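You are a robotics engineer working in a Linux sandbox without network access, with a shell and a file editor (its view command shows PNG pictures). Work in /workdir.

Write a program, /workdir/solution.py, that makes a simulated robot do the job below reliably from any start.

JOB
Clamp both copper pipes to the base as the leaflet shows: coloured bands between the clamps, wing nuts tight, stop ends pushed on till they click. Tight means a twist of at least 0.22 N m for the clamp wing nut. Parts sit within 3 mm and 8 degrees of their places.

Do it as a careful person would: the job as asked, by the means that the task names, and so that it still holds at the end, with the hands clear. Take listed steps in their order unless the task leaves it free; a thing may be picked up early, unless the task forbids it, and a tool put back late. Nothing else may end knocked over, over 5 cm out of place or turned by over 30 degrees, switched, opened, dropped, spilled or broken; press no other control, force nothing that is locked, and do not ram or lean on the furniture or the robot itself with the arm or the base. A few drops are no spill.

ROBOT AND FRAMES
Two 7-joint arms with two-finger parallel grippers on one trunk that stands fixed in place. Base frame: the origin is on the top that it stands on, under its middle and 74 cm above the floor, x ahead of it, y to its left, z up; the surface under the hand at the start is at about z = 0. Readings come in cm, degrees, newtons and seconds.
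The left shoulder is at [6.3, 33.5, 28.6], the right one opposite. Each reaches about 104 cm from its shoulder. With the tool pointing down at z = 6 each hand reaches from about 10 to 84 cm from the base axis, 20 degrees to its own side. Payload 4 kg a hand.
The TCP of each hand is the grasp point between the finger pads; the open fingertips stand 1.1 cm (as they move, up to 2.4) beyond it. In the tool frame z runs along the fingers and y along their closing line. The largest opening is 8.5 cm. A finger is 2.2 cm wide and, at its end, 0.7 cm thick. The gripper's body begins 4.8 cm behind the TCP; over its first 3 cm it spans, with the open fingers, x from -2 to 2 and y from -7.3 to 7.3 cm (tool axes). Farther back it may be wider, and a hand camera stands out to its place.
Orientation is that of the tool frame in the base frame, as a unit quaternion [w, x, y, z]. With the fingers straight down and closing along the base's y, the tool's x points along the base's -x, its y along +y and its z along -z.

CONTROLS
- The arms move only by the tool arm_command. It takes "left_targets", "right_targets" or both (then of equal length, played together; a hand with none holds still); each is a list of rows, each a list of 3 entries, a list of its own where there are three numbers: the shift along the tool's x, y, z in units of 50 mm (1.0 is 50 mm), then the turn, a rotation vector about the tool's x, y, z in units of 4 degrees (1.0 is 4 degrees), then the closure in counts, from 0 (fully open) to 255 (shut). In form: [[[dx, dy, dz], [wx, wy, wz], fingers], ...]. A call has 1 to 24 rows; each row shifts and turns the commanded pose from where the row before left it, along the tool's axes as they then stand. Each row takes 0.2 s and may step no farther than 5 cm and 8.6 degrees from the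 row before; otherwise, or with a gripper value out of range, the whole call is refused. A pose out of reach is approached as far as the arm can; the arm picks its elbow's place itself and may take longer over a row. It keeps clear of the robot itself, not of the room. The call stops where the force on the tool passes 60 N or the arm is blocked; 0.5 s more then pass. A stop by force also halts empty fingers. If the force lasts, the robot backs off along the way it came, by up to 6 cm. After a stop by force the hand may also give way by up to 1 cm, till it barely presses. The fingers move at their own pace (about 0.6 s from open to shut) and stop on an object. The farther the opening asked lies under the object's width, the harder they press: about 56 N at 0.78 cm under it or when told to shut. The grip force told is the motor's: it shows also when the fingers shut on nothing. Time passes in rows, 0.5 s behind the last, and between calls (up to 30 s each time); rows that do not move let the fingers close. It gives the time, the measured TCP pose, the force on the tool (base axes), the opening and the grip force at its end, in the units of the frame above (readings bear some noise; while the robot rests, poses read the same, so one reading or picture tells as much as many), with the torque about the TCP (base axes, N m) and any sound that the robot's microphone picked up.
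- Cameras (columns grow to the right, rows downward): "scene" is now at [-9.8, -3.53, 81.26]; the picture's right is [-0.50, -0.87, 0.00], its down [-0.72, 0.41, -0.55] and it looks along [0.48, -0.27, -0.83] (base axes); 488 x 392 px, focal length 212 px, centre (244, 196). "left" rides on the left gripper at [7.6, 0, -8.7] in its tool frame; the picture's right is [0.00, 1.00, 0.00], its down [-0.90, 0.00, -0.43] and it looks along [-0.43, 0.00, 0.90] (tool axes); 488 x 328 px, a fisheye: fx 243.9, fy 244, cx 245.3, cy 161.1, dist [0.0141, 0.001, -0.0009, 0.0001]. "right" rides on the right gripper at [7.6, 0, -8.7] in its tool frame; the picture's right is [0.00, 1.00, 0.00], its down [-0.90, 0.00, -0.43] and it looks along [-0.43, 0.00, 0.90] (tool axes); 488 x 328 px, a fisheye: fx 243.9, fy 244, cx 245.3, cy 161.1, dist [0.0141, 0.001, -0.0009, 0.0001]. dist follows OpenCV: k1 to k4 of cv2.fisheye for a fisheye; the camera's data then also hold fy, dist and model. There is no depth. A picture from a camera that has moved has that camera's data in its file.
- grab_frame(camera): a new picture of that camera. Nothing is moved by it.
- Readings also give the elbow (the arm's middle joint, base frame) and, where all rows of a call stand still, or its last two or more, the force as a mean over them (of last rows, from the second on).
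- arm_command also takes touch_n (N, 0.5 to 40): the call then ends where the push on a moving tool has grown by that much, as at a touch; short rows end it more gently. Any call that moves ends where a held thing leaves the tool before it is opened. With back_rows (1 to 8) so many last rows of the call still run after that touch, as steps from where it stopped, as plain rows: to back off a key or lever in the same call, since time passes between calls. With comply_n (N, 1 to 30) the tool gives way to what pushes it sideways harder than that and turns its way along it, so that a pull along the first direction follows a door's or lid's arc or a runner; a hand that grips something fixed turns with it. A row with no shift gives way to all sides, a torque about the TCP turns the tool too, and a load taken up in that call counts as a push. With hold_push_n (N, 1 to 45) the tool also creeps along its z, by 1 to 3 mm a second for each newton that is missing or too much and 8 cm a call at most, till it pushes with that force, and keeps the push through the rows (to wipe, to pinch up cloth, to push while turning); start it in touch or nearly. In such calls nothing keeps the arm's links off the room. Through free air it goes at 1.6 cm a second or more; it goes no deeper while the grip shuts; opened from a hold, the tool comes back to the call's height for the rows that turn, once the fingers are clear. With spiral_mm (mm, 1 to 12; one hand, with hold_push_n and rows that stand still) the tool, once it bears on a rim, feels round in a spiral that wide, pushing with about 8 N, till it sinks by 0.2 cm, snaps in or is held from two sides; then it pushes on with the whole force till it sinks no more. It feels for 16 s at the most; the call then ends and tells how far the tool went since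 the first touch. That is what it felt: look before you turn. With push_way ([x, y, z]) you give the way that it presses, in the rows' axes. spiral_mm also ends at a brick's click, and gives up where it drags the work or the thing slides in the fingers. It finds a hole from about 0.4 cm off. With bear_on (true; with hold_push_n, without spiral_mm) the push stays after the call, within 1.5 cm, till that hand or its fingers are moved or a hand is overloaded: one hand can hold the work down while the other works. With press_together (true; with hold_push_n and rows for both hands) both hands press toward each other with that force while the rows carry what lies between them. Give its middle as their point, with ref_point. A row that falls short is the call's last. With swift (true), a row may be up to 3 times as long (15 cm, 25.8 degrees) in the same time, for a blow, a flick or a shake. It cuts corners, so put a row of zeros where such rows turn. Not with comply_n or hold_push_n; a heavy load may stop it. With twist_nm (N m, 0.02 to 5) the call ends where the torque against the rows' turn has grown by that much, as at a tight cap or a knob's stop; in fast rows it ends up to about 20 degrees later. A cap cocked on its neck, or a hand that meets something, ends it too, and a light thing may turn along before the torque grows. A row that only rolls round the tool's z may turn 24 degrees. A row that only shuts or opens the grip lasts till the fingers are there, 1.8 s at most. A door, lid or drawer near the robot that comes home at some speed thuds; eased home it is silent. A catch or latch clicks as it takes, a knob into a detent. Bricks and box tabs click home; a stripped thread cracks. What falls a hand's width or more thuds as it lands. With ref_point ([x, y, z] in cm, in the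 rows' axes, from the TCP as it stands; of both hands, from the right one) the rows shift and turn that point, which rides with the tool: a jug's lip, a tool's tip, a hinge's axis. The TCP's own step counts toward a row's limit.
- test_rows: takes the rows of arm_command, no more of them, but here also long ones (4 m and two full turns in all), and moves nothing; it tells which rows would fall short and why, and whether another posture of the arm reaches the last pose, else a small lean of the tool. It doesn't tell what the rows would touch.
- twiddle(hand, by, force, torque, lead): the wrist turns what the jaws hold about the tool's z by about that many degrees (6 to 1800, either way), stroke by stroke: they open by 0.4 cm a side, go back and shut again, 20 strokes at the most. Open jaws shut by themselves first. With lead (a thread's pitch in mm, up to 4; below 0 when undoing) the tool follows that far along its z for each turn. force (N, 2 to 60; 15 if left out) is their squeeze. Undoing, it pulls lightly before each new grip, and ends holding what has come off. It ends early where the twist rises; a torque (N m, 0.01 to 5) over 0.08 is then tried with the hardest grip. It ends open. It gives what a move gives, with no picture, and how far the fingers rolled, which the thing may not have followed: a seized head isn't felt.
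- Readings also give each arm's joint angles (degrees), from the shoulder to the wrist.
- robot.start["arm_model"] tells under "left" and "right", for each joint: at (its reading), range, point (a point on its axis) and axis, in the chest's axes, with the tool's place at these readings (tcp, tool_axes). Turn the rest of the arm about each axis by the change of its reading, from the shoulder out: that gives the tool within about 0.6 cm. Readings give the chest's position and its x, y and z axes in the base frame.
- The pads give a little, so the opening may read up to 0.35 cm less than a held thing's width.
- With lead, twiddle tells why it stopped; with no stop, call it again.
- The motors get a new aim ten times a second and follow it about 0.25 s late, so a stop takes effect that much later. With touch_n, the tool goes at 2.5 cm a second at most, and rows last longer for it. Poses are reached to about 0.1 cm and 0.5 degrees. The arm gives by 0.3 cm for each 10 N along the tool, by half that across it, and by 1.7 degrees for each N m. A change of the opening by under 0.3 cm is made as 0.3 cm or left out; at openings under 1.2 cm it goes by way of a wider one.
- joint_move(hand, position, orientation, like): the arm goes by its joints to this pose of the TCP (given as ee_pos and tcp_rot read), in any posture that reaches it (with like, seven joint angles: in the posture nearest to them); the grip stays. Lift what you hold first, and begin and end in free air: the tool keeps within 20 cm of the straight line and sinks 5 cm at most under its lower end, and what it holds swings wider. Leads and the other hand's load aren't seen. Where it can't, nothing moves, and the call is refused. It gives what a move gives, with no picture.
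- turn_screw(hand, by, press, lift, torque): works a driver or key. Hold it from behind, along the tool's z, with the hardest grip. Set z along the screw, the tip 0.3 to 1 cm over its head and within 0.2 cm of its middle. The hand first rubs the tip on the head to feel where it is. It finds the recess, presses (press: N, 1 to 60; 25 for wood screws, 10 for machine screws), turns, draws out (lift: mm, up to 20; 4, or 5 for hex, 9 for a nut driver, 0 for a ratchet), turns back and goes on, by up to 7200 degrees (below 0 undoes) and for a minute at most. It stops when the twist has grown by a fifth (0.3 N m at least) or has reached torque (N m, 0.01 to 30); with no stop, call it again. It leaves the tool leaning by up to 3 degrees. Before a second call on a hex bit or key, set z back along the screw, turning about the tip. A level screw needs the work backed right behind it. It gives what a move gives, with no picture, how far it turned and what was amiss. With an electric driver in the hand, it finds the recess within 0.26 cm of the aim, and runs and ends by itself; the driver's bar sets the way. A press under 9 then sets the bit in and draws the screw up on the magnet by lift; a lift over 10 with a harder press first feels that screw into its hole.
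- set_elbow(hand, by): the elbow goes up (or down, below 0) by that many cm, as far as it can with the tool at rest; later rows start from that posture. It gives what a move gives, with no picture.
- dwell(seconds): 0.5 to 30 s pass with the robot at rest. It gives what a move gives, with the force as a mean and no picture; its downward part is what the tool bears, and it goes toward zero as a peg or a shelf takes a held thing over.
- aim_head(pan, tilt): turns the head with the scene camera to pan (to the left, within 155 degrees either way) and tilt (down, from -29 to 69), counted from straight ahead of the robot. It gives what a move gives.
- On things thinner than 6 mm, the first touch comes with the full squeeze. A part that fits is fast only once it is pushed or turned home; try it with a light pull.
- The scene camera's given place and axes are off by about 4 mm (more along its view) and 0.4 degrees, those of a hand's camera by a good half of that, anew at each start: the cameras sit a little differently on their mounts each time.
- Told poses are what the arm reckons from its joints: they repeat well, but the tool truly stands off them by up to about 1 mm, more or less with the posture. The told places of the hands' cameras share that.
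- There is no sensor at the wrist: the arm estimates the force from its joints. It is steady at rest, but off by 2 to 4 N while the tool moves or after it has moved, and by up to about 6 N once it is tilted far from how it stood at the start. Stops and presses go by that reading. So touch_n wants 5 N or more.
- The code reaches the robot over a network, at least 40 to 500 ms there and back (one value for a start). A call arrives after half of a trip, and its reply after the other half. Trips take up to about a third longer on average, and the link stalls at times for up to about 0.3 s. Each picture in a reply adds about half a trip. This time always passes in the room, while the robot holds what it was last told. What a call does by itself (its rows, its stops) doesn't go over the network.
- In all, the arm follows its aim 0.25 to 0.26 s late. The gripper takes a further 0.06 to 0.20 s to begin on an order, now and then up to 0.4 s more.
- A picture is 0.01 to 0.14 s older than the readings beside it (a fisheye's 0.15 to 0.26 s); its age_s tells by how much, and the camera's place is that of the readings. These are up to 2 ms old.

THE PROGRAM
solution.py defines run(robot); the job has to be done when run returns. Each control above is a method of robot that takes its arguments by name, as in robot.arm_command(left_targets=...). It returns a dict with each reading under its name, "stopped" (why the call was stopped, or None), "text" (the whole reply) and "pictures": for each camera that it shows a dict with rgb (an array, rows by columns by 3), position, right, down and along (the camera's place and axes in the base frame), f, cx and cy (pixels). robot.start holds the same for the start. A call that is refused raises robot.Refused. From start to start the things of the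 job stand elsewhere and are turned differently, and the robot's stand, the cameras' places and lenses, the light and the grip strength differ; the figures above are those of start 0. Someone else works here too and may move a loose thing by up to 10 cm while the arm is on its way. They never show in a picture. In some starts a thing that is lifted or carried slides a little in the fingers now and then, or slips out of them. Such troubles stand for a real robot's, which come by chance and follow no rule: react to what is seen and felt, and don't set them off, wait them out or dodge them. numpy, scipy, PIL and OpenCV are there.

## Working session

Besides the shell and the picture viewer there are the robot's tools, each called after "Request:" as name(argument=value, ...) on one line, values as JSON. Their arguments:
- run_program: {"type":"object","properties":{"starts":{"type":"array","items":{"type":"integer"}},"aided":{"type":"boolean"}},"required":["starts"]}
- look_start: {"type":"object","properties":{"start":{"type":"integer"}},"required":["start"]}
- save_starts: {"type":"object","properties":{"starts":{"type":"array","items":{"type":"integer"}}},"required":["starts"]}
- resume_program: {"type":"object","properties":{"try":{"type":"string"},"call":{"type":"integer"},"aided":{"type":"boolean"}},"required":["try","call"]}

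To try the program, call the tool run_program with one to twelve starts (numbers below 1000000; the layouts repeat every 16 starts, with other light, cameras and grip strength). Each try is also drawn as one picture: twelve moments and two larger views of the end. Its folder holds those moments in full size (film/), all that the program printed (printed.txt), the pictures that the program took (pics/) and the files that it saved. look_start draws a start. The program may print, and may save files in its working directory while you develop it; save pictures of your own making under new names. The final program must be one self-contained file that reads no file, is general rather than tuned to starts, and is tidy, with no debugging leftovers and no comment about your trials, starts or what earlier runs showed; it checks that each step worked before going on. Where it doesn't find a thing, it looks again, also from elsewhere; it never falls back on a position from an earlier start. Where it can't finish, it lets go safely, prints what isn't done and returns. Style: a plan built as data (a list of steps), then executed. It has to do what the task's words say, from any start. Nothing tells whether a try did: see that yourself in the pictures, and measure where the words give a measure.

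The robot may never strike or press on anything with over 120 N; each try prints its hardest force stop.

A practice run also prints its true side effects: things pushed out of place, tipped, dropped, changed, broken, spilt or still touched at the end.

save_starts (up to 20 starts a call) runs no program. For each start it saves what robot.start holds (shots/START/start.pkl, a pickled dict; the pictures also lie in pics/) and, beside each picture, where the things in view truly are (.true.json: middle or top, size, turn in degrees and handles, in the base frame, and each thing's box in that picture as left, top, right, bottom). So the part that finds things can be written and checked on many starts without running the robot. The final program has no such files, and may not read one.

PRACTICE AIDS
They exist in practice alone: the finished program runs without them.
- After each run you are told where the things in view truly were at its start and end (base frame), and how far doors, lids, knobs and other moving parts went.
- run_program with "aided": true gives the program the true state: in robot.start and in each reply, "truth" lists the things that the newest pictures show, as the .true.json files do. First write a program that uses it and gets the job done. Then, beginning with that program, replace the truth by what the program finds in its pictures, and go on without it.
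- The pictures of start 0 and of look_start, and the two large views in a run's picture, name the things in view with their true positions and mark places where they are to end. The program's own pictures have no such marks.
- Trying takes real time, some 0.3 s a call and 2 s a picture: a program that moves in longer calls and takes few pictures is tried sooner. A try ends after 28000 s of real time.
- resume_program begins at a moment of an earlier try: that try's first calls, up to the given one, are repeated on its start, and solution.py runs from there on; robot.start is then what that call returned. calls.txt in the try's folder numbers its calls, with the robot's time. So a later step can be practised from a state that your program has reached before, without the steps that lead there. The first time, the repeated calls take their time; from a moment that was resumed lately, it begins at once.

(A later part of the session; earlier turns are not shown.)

View /workdir/v/a.png

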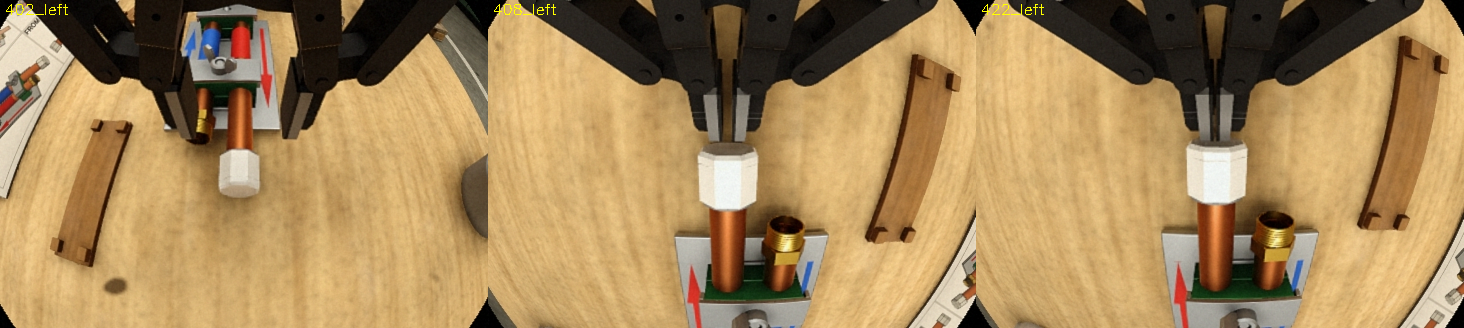

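```bash
cd /workdir; ls; ls dev runs; wc -l dev/*.py; cat dev/model.py
```

```text
crop.py
dev
mont.py
pics
runs
shots
solution.py
start0
up.py
v
dev:
cal0.npy
cal2.pkl
cal4.pkl
e1.py
e10.py
e11.py
e12.py
e13.py
e14.py
e2.py
e3.py
e4.py
e4b.py
e4c.py
e5.py
e6.py
e7.py
e8.py
e9.py
fake.py
k0.py
k1.py
k2.py
lib0.py
model.py
t_cal.py
t_cal2.py
t_cal3.py
t_cal4.py
t_fin.py
t_fin2.py
t_fin3.py
t_rect.py
t_rect2.py
vis0.py

runs:
002_start12
003_start0
004_start0
005_start0
005_start1
005_start3
005_start6
006_start0
007_start0
008_start0
009_start0
010_start0
011_start0
012_start0
013_start0
014_start0
015_start0
016_start0
017_start0
018_start0
019_start0
020_start0
021_start0
022_start0
023_start0
024_start0
   18 dev/e1.py
   13 dev/e10.py
   14 dev/e11.py
   12 dev/e12.py
   18 dev/e13.py
   17 dev/e14.py
   37 dev/e2.py
   20 dev/e3.py
   31 dev/e4.py
   17 dev/e4b.py
   16 dev/e4c.py
   13 dev/e5.py
   13 dev/e6.py
   47 dev/e7.py
   24 dev/e8.py
    8 dev/e9.py
   31 dev/fake.py
  152 dev/k0.py
   75 dev/k1.py
   30 dev/k2.py
   52 dev/lib0.py
    2 dev/model.py
   36 dev/t_cal.py
   37 dev/t_cal2.py
   17 dev/t_cal3.py
   24 dev/t_cal4.py
   20 dev/t_fin.py
   34 dev/t_fin2.py
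   15 dev/t_fin3.py
   21 dev/t_rect.py
   20 dev/t_rect2.py
   44 dev/vis0.py
  928 total
MODEL0 = {'left': {'at': [28.63, 41.69, -15.22, 49.51, 10.04, 89.77, 139.85], 'range': [[-175.0, 175.0], [-126.0, 126.0], [-175.0, 175.0], [2.0, 145.0], [-175.0, 175.0], [-117.0, 117.0], [-175.0, 175.0]], 'point': [[6.0, 33.0, -12.83], [6.26, 33.47, 0.0], [18.85, 27.33, 15.71], [30.72, 20.14, 31.53], [46.25, 6.23, 31.58], [54.34, -0.62, 31.54], [54.34, -0.64, 14.8]], 'axis': [[0.0, 0.0, -1.0], [0.4791, 0.8778, 0.0], [0.5839, -0.3187, 0.7467], [0.6343, 0.7531, -0.1746], [0.7645, -0.6447, -0.0033], [0.6447, 0.7645, -0.0002], [0.0005, -0.0006, -1.0]], 'slides': [False, False, False, False, False, False, False], 'tcp': [54.35, -0.65, 0.59], 'tool_axes': [[-1.0, -0.0001, -0.0005], [-0.0001, 1.0, -0.0006], [0.0005, -0.0006, -1.0]]}, 'right': {'at': [0.83, 26.19, 37.68, 90.51, -16.96, 68.99, -139.94], 'range': [[-175.0, 175.0], [-126.0, 126.0], [-175.0, 175.0], [2.0, 145.0], [-175.0, 175.0], [-117.0, 117.0], [-175.0, 175.0]], 'point': [[6.0, -33.0, -12.83], [6.01, -33.54, 0.0], [15.3, -34.04, 18.88], [24.93, -33.4, 37.59], [40.17, -45.41, 29.97], [47.76, -51.76, 26.18], [47.82, -51.73, 9.44]], 'axis': [[0.0, 0.0, 1.0], [-0.0145, 0.9999, 0.0], [-0.4414, -0.0064, -0.8973], [0.537, 0.7993, -0.2698], [-0.715, 0.601, 0.3573], [0.6443, 0.7648, 0.0028], [-0.0028, -0.0013, 1.0]], 'slides': [False, False, False, False, False, False, False], 'tcp': [47.86, -51.71, -4.77], 'tool_axes': [[-1.0, 0.0008, -0.0028], [0.0008, 1.0, 0.0013], [0.0028, 0.0013, -1.0]]}}
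CHEST0 = [-0.0, 0.0, 28.58]
```

```bash
cd /workdir; cat dev/k0.py
```

```text
import numpy as np, cv2, pickle, time
from scipy.spatial.transform import Rotation

X, Y, Z = np.eye(3)
DOWN = np.diag([-1.0, 1.0, -1.0])
def unit(v):
    v = np.asarray(v, float)
    return v / (np.linalg.norm(v, axis=-1, keepdims=True) + 1e-12)
def turn(vector):
    return Rotation.from_rotvec(np.radians(vector)).as_matrix()
def turn_of(matrix):
    return np.degrees(Rotation.from_matrix(matrix).as_rotvec())
def pose(position=(0, 0, 0), rotation=np.eye(3)):
    T = np.eye(4); T[:3, :3] = rotation; T[:3, 3] = position
    return T
def shifted(T, offset):
    return pose(offset) @ T
def wrap(a, period=360.0):
    return (a + period / 2) % period - period / 2

class Chain:
    def __init__(self, model, chest):
        self.zero = np.array(model['at'], float)
        self.low, self.high = np.array(model['range'], float).T
        self.points = np.array(model['point']) + chest
        self.axes = unit(model['axis'])
        self.tool = pose(np.array(model['tcp']) + chest, Rotation.from_matrix(np.array(model['tool_axes']).T).as_matrix())
        self.skew = np.array([np.cross(np.eye(3), a) for a in self.axes])
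        self.wrist = np.linalg.norm(self.tool[:3, 3] - self.points[5])
    def forward(self, q):
        q = np.radians(np.atleast_2d(q) - self.zero)
        n = len(q)
        R, t = np.tile(np.eye(3), (n, 1, 1)), np.zeros((n, 3))
        points, axes = np.empty((n, 7, 3)), np.empty((n, 7, 3))
        for i, K in enumerate(self.skew):
            points[:, i], axes[:, i] = R @ self.points[i] + t, R @ self.axes[i]
            R = R @ (np.eye(3) + np.sin(q[:, i, None, None]) * K + (1 - np.cos(q[:, i, None, None])) * (K @ K))
            t = points[:, i] - R @ self.points[i]
        T = np.tile(np.eye(4), (n, 1, 1))
        T[:, :3, :3], T[:, :3, 3] = R @ self.tool[:3, :3], R @ self.tool[:3, 3] + t
        return points, axes, T
    def solve(self, goals, q, hold=0.0, rounds=20):
        q = np.array(q, float)
        goals = np.broadcast_to(goals, (len(q), 4, 4))
        weight = np.ones(7); weight[2] = 1 - hold
        for _ in range(rounds + 1):
            points, axes, T = self.forward(q)
            error = np.hstack([(goals[:, :3, 3] - T[:, :3, 3]) / 30, Rotation.from_matrix(goals[:, :3, :3] @ T[:, :3, :3].transpose(0, 2, 1)).as_rotvec()])
            size = np.linalg.norm(error, axis=1)
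            if _ == rounds or size.max() < 1e-4:
                break
            J = np.concatenate([np.cross(axes, T[:, None, :3, 3] - points) / 30, axes], 2)
            Jw = J * weight[:, None]
            A = J.transpose(0, 2, 1) @ Jw + (1e-5 + 0.05 * size ** 2)[:, None, None] * np.eye(6)
            q += np.degrees((Jw @ np.linalg.solve(A, error[..., None]))[..., 0])
        return q, size < 2e-3
    def postures(self, goal, swings=(0, -35, 35)):
        wrist = goal[:3, 3] - self.wrist * goal[:3, 2] - self.points[1]
        side = np.sign(self.axes[0][2])
        heading = side * np.degrees(np.arctan2(wrist[1], wrist[0]))
        q = np.array([[heading + s / 2, 35, s, 100, j5, 50, 0] for s in swings for j5 in (-60, 60)], float)
        T = self.forward(q)[2]
        spin = np.sign(self.axes[6] @ self.tool[:3, 2])
        M = T[:, :3, :3].transpose(0, 2, 1) @ goal[:3, :3]
        q[:, 6] = spin * np.degrees(np.arctan2(M[:, 1, 0] - M[:, 0, 1], M[:, 0, 0] + M[:, 1, 1]))
        q, ok = self.solve(goal, q, hold=0.98, rounds=30)
        q = q[ok]
        flipped = q * [1, 1, 1, 1, 1, -1, 1] + [0, 0, 0, 0, 180, 0, 180]
        q = wrap(np.vstack([q, flipped]))
        return q[self.margin(q) > 0]
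    def margin(self, q):
        return np.minimum(q - self.low, self.high - q).min(-1)

class Bot:
    def __init__(s, robot):
        s.r = robot; s.last = robot.start; s.g = {'left': 0, 'right': 0}; s.log = []
        s.ch = {h: Chain(robot.start.get('arm_model', MODEL0)[h], np.array(CHEST0)) for h in s.g}
        s.aim = {h: s.pose(h) for h in s.g}
    def pose(s, h):
        w, x, y, z = s.last[h + '_tcp_rot']
        return pose(s.last[h + '_ee_pos'], Rotation.from_quat([x, y, z, w]).as_matrix())
    def q(s, h): return np.array(s.last[h + '_joint angles'])
    def call(s, name, **k):
        s.last = getattr(s.r, name)(**k)
        if 'heard' in s.last['text']: print('HEARD', name, s.last['t'], s.last.get('heard'), [l for l in s.last['text'].split('\n') if 'heard' in l])
        return s.last
    def say(s, h, tag='', T=None):
        P = s.pose(h); r = s.last
        e = '' if T is None else ('err', np.round(P[:3, 3] - T[:3, 3], 2).tolist(), round(np.linalg.norm(turn_of(P[:3, :3].T @ T[:3, :3])), 1))
        extra = [l for l in r['text'].split('\n') if not l.startswith(('left', 'right', 't:', 'chest', 'head'))]
        print(tag, h[0], r['t'], r[h + '_ee_pos'], *e, 'F', r[h + '_wrist_force'], r[h + '_ft_torque'], 'o', r[h + '_opening'], r[h + '_grasp_force'], np.round(s.q(h)).astype(int).tolist(), extra or '')
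    def move(s, h, T, g=None, step=4.0, ang=8.0, still=0, tag='mv', **k):
        if g is not None: s.g[h] = g
        A = s.aim[h]; d = T[:3, 3] - A[:3, 3]; w = turn_of(A[:3, :3].T @ T[:3, :3])
        n = int(max(1, np.ceil(np.linalg.norm(d) / step), np.ceil(np.linalg.norm(w) / ang)))
        rows = [[((A[:3, :3] @ turn(w * i / n)).T @ d / n / 5).tolist(), (w / n / 4).tolist(), int(s.g[h])] for i in range(n)]
        rows += [[[0, 0, 0], [0, 0, 0], int(s.g[h])]] * still
        s.aim[h] = T
        for i in range(0, len(rows), 24):
            s.call('arm_command', **{h + '_targets': rows[i:i + 24]}, **k)
            if s.last['stopped']: s.aim[h] = s.pose(h); break
        if tag: s.say(h, tag, T)
        return s.last
    def grip(s, h, g):
        s.g[h] = g
        s.call('arm_command', **{h + '_targets': [[[0, 0, 0], [0, 0, 0], int(g)]]}); s.say(h, 'grip')
    def jump(s, h, T, q=None):
        c = s.ch[h]
        if q is None:
            Q = c.postures(T); q = Q[np.argmin(np.abs(Q[:, 2]) + np.abs(Q[:, 4]) * .5 + 3 * np.maximum(0, 25 - c.margin(Q)))]
        x, y, z, w = Rotation.from_matrix(T[:3, :3]).as_quat()
        try: s.call('joint_move', hand=h, position=T[:3, 3].tolist(), orientation=[w, x, y, z], like=[float(v) for v in q])
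        except s.r.Refused:
            if np.abs(q - s.q(h)).max() < 10: raise
            print('halving'); m = (q + s.q(h)) / 2; s.jump(h, c.forward(m)[2][0], m); return s.jump(h, T, q)
        s.aim[h] = T; s.say(h, 'jump' + str(np.round(q).astype(int).tolist()), T)
    def exact(s, h, T, n=4):
        for i in range(n):
            s.move(h, s.aim[h] if i else T, still=2, tag='') if i == 0 else None
            P = s.pose(h); e = T[:3, 3] - P[:3, 3]
            if np.linalg.norm(e) < .05: break
            s.move(h, shifted(s.aim[h], e * .8), still=2, tag='')
        s.say(h, 'exact%d' % i, T)
    def grab(s, cam, tag='', wait=.8):
        if wait: s.call('dwell', seconds=wait)
        r = s.r.grab_frame(camera=cam)
        if 'heard' in r.get('text', ''): print('HEARD grab', r['text'])
        s.log.append((tag, cam, r['pictures'][cam], s.last['text'], r.get('truth')))
        return r
    def save(s):
        pickle.dump(s.log, open('log.pkl', 'wb'))
def truth(r, name):
    return [(t['centre'], t['yaw'], t['tilt']) for t in r.get('truth') or [] if name in t['name']]
def az(d): return np.array([np.cos(np.radians(d)), np.sin(np.radians(d)), 0])
def reach(opening):
    return np.interp(opening, [0, 1.8, 3.5, 5.2, 7.0, 8.52], [2.43, 2.43, 2.33, 2.05, 1.6, 1.1])
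def counts(opening):
    return int(round(np.clip((8.52 - opening) * 30, 0, 255)))
def frame(z, x):
    z = unit(z); x = unit(x - z * (x @ z))
    return np.stack([x, np.cross(z, x), z], 1)
def tool(tip, z, x, opening):
    return pose(np.array(tip, float) - unit(z) * reach(opening), frame(z, x))
CAM = np.array([7.6, 0, -8.7]); CAMZ = np.array([-.4309, 0, .9024])
def looking(target, R, d):
    return pose(np.array(target, float) - R @ (CAM + CAMZ * d), R)
def back(T, d): return shifted(T, -T[:3, 2] * d)
def up(T, d): return shifted(T, Z * d)
def cs(a): return np.cos(np.radians(a)), np.sin(np.radians(a))
def show(r, *names):
    for t in r.get('truth') or []:
        if any(n in t['name'] for n in names): print('   ', t['name'], t['centre'], t['yaw'], t['tilt'], {k: v for k, v in t.items() if k not in ('name', 'centre', 'yaw', 'tilt', 'size', 'box', 'foot_top_z')} or '')
```

```bash
cd /workdir; cat dev/k1.py dev/k2.py
```

```text
# ---- collision model (dev)
def box(T, centre, size):
    return T @ pose(centre), np.array(size, float) / 2
class Boxes:
    def __init__(self, boxes):
        frames = np.array([b[0] for b in boxes])
        self.axes = frames[:, :3, :3].transpose(1, 0, 2).reshape(3, -1)
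        self.offset = np.einsum('mi,mij->mj', frames[:, :3, 3], frames[:, :3, :3])
        self.half = np.array([b[1] for b in boxes])
    def distance(self, points):
        d = np.abs((points @ self.axes).reshape(*points.shape[:-1], -1, 3) - self.offset) - self.half
        return (np.linalg.norm(np.maximum(d, 0), axis=-1) + np.minimum(d.max(-1), 0)).min(-1)
def hand_spheres(opening):
    h, r = opening / 2, reach(opening)
    S = [(x, s * (h + .37), r - z, .4) for s in (-1, 1) for x in (-.7, 0, .7) for z in (.4, 1.4, 2.6)]
    S += [(0, s * (h + 1.2), r - 4.6, 1.4) for s in (-1, 1)] + [(0, s * (2 + h * .7), -5, 2.2) for s in (-1, 1)]
    S += [(0, 0, -8.8, 4), (0, 0, -12, 4.2), (7.8, 0, -9.8, 2.2), (-4.6, 0, -13.5, 2.8), (5.5, -2.8, -15.5, 2.6), (5.5, 2.8, -15.5, 2.6), (0, 0, -17, 4.9), (0, 0, -22, 4.9)]
    return np.array(S)
def spheres(chain, q, opening):
    points, _, T = chain.forward(q)
    S = hand_spheres(opening)
    f = np.array([.5, .75, 1])[:, None]
    P = np.concatenate([S[:, :3] @ T[:, :3, :3].transpose(0, 2, 1) + T[:, None, :3, 3], points[:, None, 1] * (1 - f) + points[:, None, 3] * f, points[:, None, 3] * (1 - f * 1.33 + .33) + points[:, None, 5] * (f * 1.33 - .33)], 1)
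    return P, np.r_[S[:, 3], 5.5, 6, 7, 5.5, 5.5, 6.2]
I4 = np.eye(4)
def room(base):
    B = [box(I4, (0, 0, -50), (400, 400, 100)), box(I4, (0, 0, 4), (11, 11, 8)), box(I4, (2, 0, 9), (12, 5.6, 6)),
         box(pose((-1, 0, 10), turn((0, -7, 0))), (0, 0, 40), (7, 7, 80)), box(I4, (6, 33, 14), (9.5, 9.5, 28)), box(I4, (6, -33, 14), (9.5, 9.5, 28)),
         box(pose((base[0] + 21, base[1], 0), turn((0, 36, 0))), (10, 0, 16), (20, 54, 34))]
    return B
def clear(b, h, Q, opening, boxes):
    P, r = spheres(b.ch[h], Q, opening)
    return (boxes.distance(P) - r).min(1)
def go(b, h, T, then=(), opening=None, W=None, dry=False):
    c = b.ch[h]; o = b.last[h + '_opening'] if opening is None else opening
    Q = c.postures(T, (0, -25, 25, -50, 50, -80, 80)); assert len(Q), 'no posture'
    W = W or b.world; cost = .3 * np.abs(Q[:, 2]) + .2 * np.abs(Q[:, 4]) + .3 * np.abs(Q - b.q(h)).max(1) + 50 * (Q[:, 5] < 0); q = Q
    for G in [T] + list(then):
        q, ok = c.solve(G, q); cost += 1e4 * ~ok + 5 * np.maximum(0, 15 - c.margin(q)) + 1e3 * (c.margin(q) < 2)
    cost += 1e3 * (clear(b, h, Q, o, W) < 0)
    q = Q[cost.argmin()]; q0 = b.q(h)
    line = lambda a, e: a + np.linspace(0, 1, 20)[1:, None] * (e - a)
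    best = (clear(b, h, line(q0, q), o, b.sky).min(), [q])
    if dry or cost.min() > 900: print('cost', cost.min(), np.round(q), 'path', best[0]); assert cost.min() < 900
    if dry: return
    if best[0] < 0:
        rng = np.random.default_rng(0); found = []
        for i in range(150):
            v = (q0 + q) / 2 + rng.normal(0, [15, 25, 10, 25, 10, 25, 0])
            if c.margin(v) > 5 and clear(b, h, np.vstack([line(q0, v), line(v, q)]), o, b.sky).min() > 0: found.append((np.abs(v - q0).max() + np.abs(q - v).max(), i, v))
        assert found, 'no path'
        v = min(found)[2]; b.jump(h, c.forward(v)[2][0], v)
    b.jump(h, T, q)
def setup(robot, base=(33, -18)):
    b = Bot(robot); b.world = Boxes(room(base)); b.sky = Boxes(room(base) + [box(I4, (0, 0, 1.8), (400, 400, 3.6)), box(I4, (base[0], base[1], 3), (9, 16, 8))])
    for h in b.g: b.g[h] = counts(robot.start[h + '_opening'])
    return b
def watch(target, yaw, pitch, d):
    c, s = cs(pitch); z = az(yaw) * c - Z * s; R = frame(z, -Z)
    R = R @ turn((0, 8, 0))
    return pose(np.array(target, float) - z * d - R @ CAM, R)
PARK = {'left': pose([25, 62, 30], DOWN), 'right': pose([25, -62, 30], DOWN)}
def spy(b, h, target, yaw, pitch=35, d=22):
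    o = 'left' if h == 'right' else 'right'; P2, r2 = spheres(b.ch[o], b.q(o), 8.5)
    for dy in (0, 15, -15, 30, -30, 45, -45, 60, -60, 90, -90):
        for dp in (0, 12, 24):
            T = watch(target, yaw + dy, pitch + dp, d); Q = b.ch[h].postures(T, (0, -25, 25, -50, 50, -80, 80))
            Q = Q[(b.ch[h].margin(Q) > 6) & (Q[:, 5] > 0)] if len(Q) else Q
            if len(Q):
                P, r = spheres(b.ch[h], Q, 8.5)
                gap = (np.linalg.norm(P[:, :, None] - P2[:, None], axis=-1) - r[:, None] - r2).min((1, 2))
                if ((clear(b, h, Q, 8.5, b.sky) > 0) & (gap > 2)).any():
                    print('spy', yaw + dy, pitch + dp); return go(b, h, T)
    assert 0
def near(r, name, p):
    L = truth(r, name)
    return min(L, key=lambda t: np.linalg.norm(np.array(t[0])[:len(p)] - p))
def best(b, h, Ts):
    c = b.ch[h]; out = []
    for T in Ts:
        Q = c.postures(T, (0, -25, 25))
        out.append(min([np.abs(q - b.q(h)).max() + abs(q[2]) + 1e3 * (c.margin(q) < 8 or q[5] < 0) + 1e3 * (clear(b, h, q, 8, b.world)[0] < -.2) for q in Q] + [1e4]))
    return Ts[int(np.argmin(out))]
FLIP = pose((0, 0, 0), turn((0, 0, 180)))
def pick(b, h, T, width, wide, name):
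    T = best(b, h, [T, T @ FLIP])
    go(b, h, up(T, 9), [T]); b.grip(h, counts(wide)); b.grab(h, 'pre' + name, .5)
    b.move(h, up(T, 2), tag=''); b.exact(h, T, 2); b.grip(h, counts(width - .7)); b.move(h, up(T, 10))
    return T
def put(b, h, T, P, Q, name, wide, gap):
    S = Q @ np.linalg.inv(P) @ T
    S = best(b, h, [S, Q @ FLIP @ np.linalg.inv(P) @ T] if 'pipe' not in name else [S])
    go(b, h, up(S, gap + 3), [S]); b.move(h, up(S, gap), tag=''); b.exact(h, up(S, gap), 2)
    r = b.grab(h, 'hover' + name); c = near(r, name, Q[:3, 3] + Z * (gap + 1)); print('  hover', c)
    if 'pipe' not in name: b.exact(h, shifted(b.aim[h], np.r_[Q[:2, 3] - c[0][:2], 0]), 2)
    b.move(h, up(b.aim[h], -gap - .4), touch_n=7, step=.4); print('  want z', S[2, 3].round(2))
    b.grab(h, 'down' + name, .5); b.grip(h, counts(wide)); b.move(h, up(b.pose(h), 9), tag=''); print('  put', near(b.grab(h, 'after' + name, .5), name, Q[:3, 3] + Z))
def flat(x, y, z, yaw): return pose((x, y, z), turn((0, 0, yaw)))

def roll(b, h, deg, per=20, dz=0, **k):
    n = int(np.ceil(abs(deg) / per))
    b.call('arm_command', **{h + '_targets': [[[0, 0, dz / n / 5], [0, 0, deg / n / 4], b.g[h]]] * n}, **k); b.say(h, 'roll%d' % deg); b.aim[h] = b.pose(h)
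def peek(b, *names):
    r = b.grab('scene', wait=0); show(r, *names); return r
```

```bash
cd /workdir; cat dev/vis0.py; cat dev/fake.py
```

```text
import numpy as np, cv2, pickle
from scipy.spatial.transform import Rotation as Rot
from scipy.optimize import least_squares
from scipy.ndimage import map_coordinates
def rv(v): return Rot.from_rotvec(np.radians(v)).as_matrix()
def rz(d): return rv([0,0,d])
class View:
    def __init__(s,p):
        s.pic=p; s.img=p['rgb'].astype(np.float32); s.R0=np.array([p['right'],p['down'],p['along']]); 
        u,_,vt=np.linalg.svd(s.R0); s.R0=u@vt
        s.p0=np.array(p['position']); s.set(np.zeros(6))
    def set(s,m,e=np.zeros(6)):
        s.R=rv(m[3:])@s.R0@rv(e[3:]).T; s.p=s.p0+s.R0.T@m[:3]+e[:3]; return s
    def proj(s,X):
        p=s.pic; Y=(X-s.p)@s.R.T
        r=np.hypot(Y[...,0],Y[...,1])+1e-9; th=np.arctan2(r,Y[...,2]); k=p['dist']
        d=th*(1+k[0]*th**2+k[1]*th**4+k[2]*th**6+k[3]*th**8)/r
        return np.stack([p['f']*d*Y[...,0]+p['cx'],p['fy']*d*Y[...,1]+p['cy']],-1)
    def rays(s,uv):
        p=s.pic; x=(uv[...,0]-p['cx'])/p['f']; y=(uv[...,1]-p['cy'])/p['fy']; r=np.hypot(x,y)+1e-9; th=r.copy(); k=p['dist']
        for _ in range(5): th=r/(1+k[0]*th**2+k[1]*th**4+k[2]*th**6+k[3]*th**8)
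        return np.stack([np.sin(th)*x/r,np.sin(th)*y/r,np.cos(th)],-1)@s.R
    def edges(s,X,T,rng):
        uv=s.proj(X); t=s.proj(X+.01*T)-uv; t/=np.linalg.norm(t,axis=1,keepdims=True)+1e-12
        n=np.stack([-t[:,1],t[:,0]],1); o=np.arange(-rng-1,rng+1.01,.25)
        S=(uv[:,None,None]+o[None,:,None,None]*n[:,None,None]+np.array([-1,0,1.])[None,None,:,None]*t[:,None,None]).astype(np.float32)
        I=cv2.remap(s.img,S[...,0].reshape(len(X),-1),S[...,1].reshape(len(X),-1),cv2.INTER_CUBIC).reshape(len(X),len(o),3,3).mean(2)
        g=np.linalg.norm(I[:,4:]-I[:,:-4],axis=2); oo=o[2:-2]
        pk=(g[:,1:-1]>=g[:,:-2])&(g[:,1:-1]>g[:,2:])
        sc=g[:,1:-1]*pk*np.exp(-.5*(oo[1:-1]/rng)**2); k=sc.argmax(1)+1; i=np.arange(len(X))
        a,b,c=g[i,k-1],g[i,k],g[i,k+1]; d=oo[k]+.25*.5*(a-c)/np.minimum(a-2*b+c,-1e-6)
        ok=(sc.max(1)>10)&(uv[:,0]>4)&(uv[:,0]<483)&(uv[:,1]>4)&(uv[:,1]<323)&(I.max(2).min(1)>(45 if s.nodark else -1))
        return uv+d[:,None]*n,n,ok
    nodark=True
def seg(a,b,n,m=.08):
    a=np.array(a,float);b=np.array(b,float); f=np.linspace(m,1-m,n)[:,None]
    return a+f*(b-a),np.tile((b-a)/np.linalg.norm(b-a),(n,1))
def cat(L): return np.vstack([l[0] for l in L]),np.vstack([l[1] for l in L])
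def draw(v,X,sc=4,pad=12,col=(255,0,255),box=None):
    uv=v.proj(X); lo=np.maximum(uv.min(0)-pad,0).astype(int); hi=np.minimum(uv.max(0)+pad,[488,328]).astype(int)
    if box: c=(uv.min(0)+uv.max(0))/2; lo=(c-np.array(box)/2).astype(int); hi=lo+np.array(box)
    im=cv2.warpAffine(v.pic['rgb'][...,::-1].copy(),np.array([[sc,0,-lo[0]*sc],[0,sc,-lo[1]*sc]],float),tuple(int(a) for a in (hi-lo)*sc),flags=cv2.INTER_CUBIC)
    for q in (uv-lo)*sc: cv2.circle(im,(int(q[0]*16),int(q[1]*16)),16,col,-1,cv2.LINE_AA,4)
    return im[::-1,::-1]
import sys, pickle, numpy as np
from scipy.spatial.transform import Rotation
sys.path.insert(0,'/workdir')
import importlib.util
spec=importlib.util.spec_from_file_location('sol','/workdir/solution.py'); sol=importlib.util.module_from_spec(spec); spec.loader.exec_module(sol)
class Fake:
    class Refused(Exception): pass
    def __init__(s,start):
        s.start=pickle.load(open(f'/workdir/shots/{start}/start.pkl','rb')); s.r=dict(s.start); s.r['text']=''
        s.ch={h:sol.Chain(s.start['arm_model'][h],np.array(s.start['chest position'])) for h in('left','right')}
        s.q={h:np.array(s.start[h+'_joint angles']) for h in s.ch}; s.t=0
    def out(s):
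        s.r=dict(s.r); s.r['t']=round(s.t,1)
        for h in s.ch:
            T=s.ch[h].forward(s.q[h])[2][0]; x,y,z,w=Rotation.from_matrix(T[:3,:3]).as_quat()
            s.r.update({h+'_ee_pos':T[:3,3].round(2).tolist(),h+'_tcp_rot':[w,x,y,z],h+'_joint angles':s.q[h].tolist()})
        return s.r
    def arm_command(s,**k):
        for h in s.ch:
            T=s.ch[h].forward(s.q[h])[2][0]
            for d,w,g in k.get(h+'_targets',[]):
                T=T@sol.pose(np.array(d)*5,sol.turn(np.array(w)*4)); s.q[h]=s.ch[h].solve(T,s.q[h][None])[0][0]; s.r[h+'_opening']=8.52-g/30; s.t+=.2
                if s.ch[h].margin(s.q[h])<0: print('LIMIT',h,s.q[h].round())
        s.t+=.5; return s.out()
    def joint_move(s,hand,position,orientation,like):
        s.t+=np.abs(np.array(like)-s.q[hand]).max()/16; s.q[hand]=np.array(like); return s.out()
    def dwell(s,seconds): s.t+=seconds; return s.out()
    def twiddle(s,**k): return s.out()
    def grab_frame(s,camera): return {'pictures':{camera:None},'truth':[dict(name='shell plate red banded pipe blue banded pipe nut stop end',centre=[33,-18,0],yaw=0,tilt=0)]}
import os; os.chdir('/tmp')
sol.run(Fake(int(sys.argv[1])))
```

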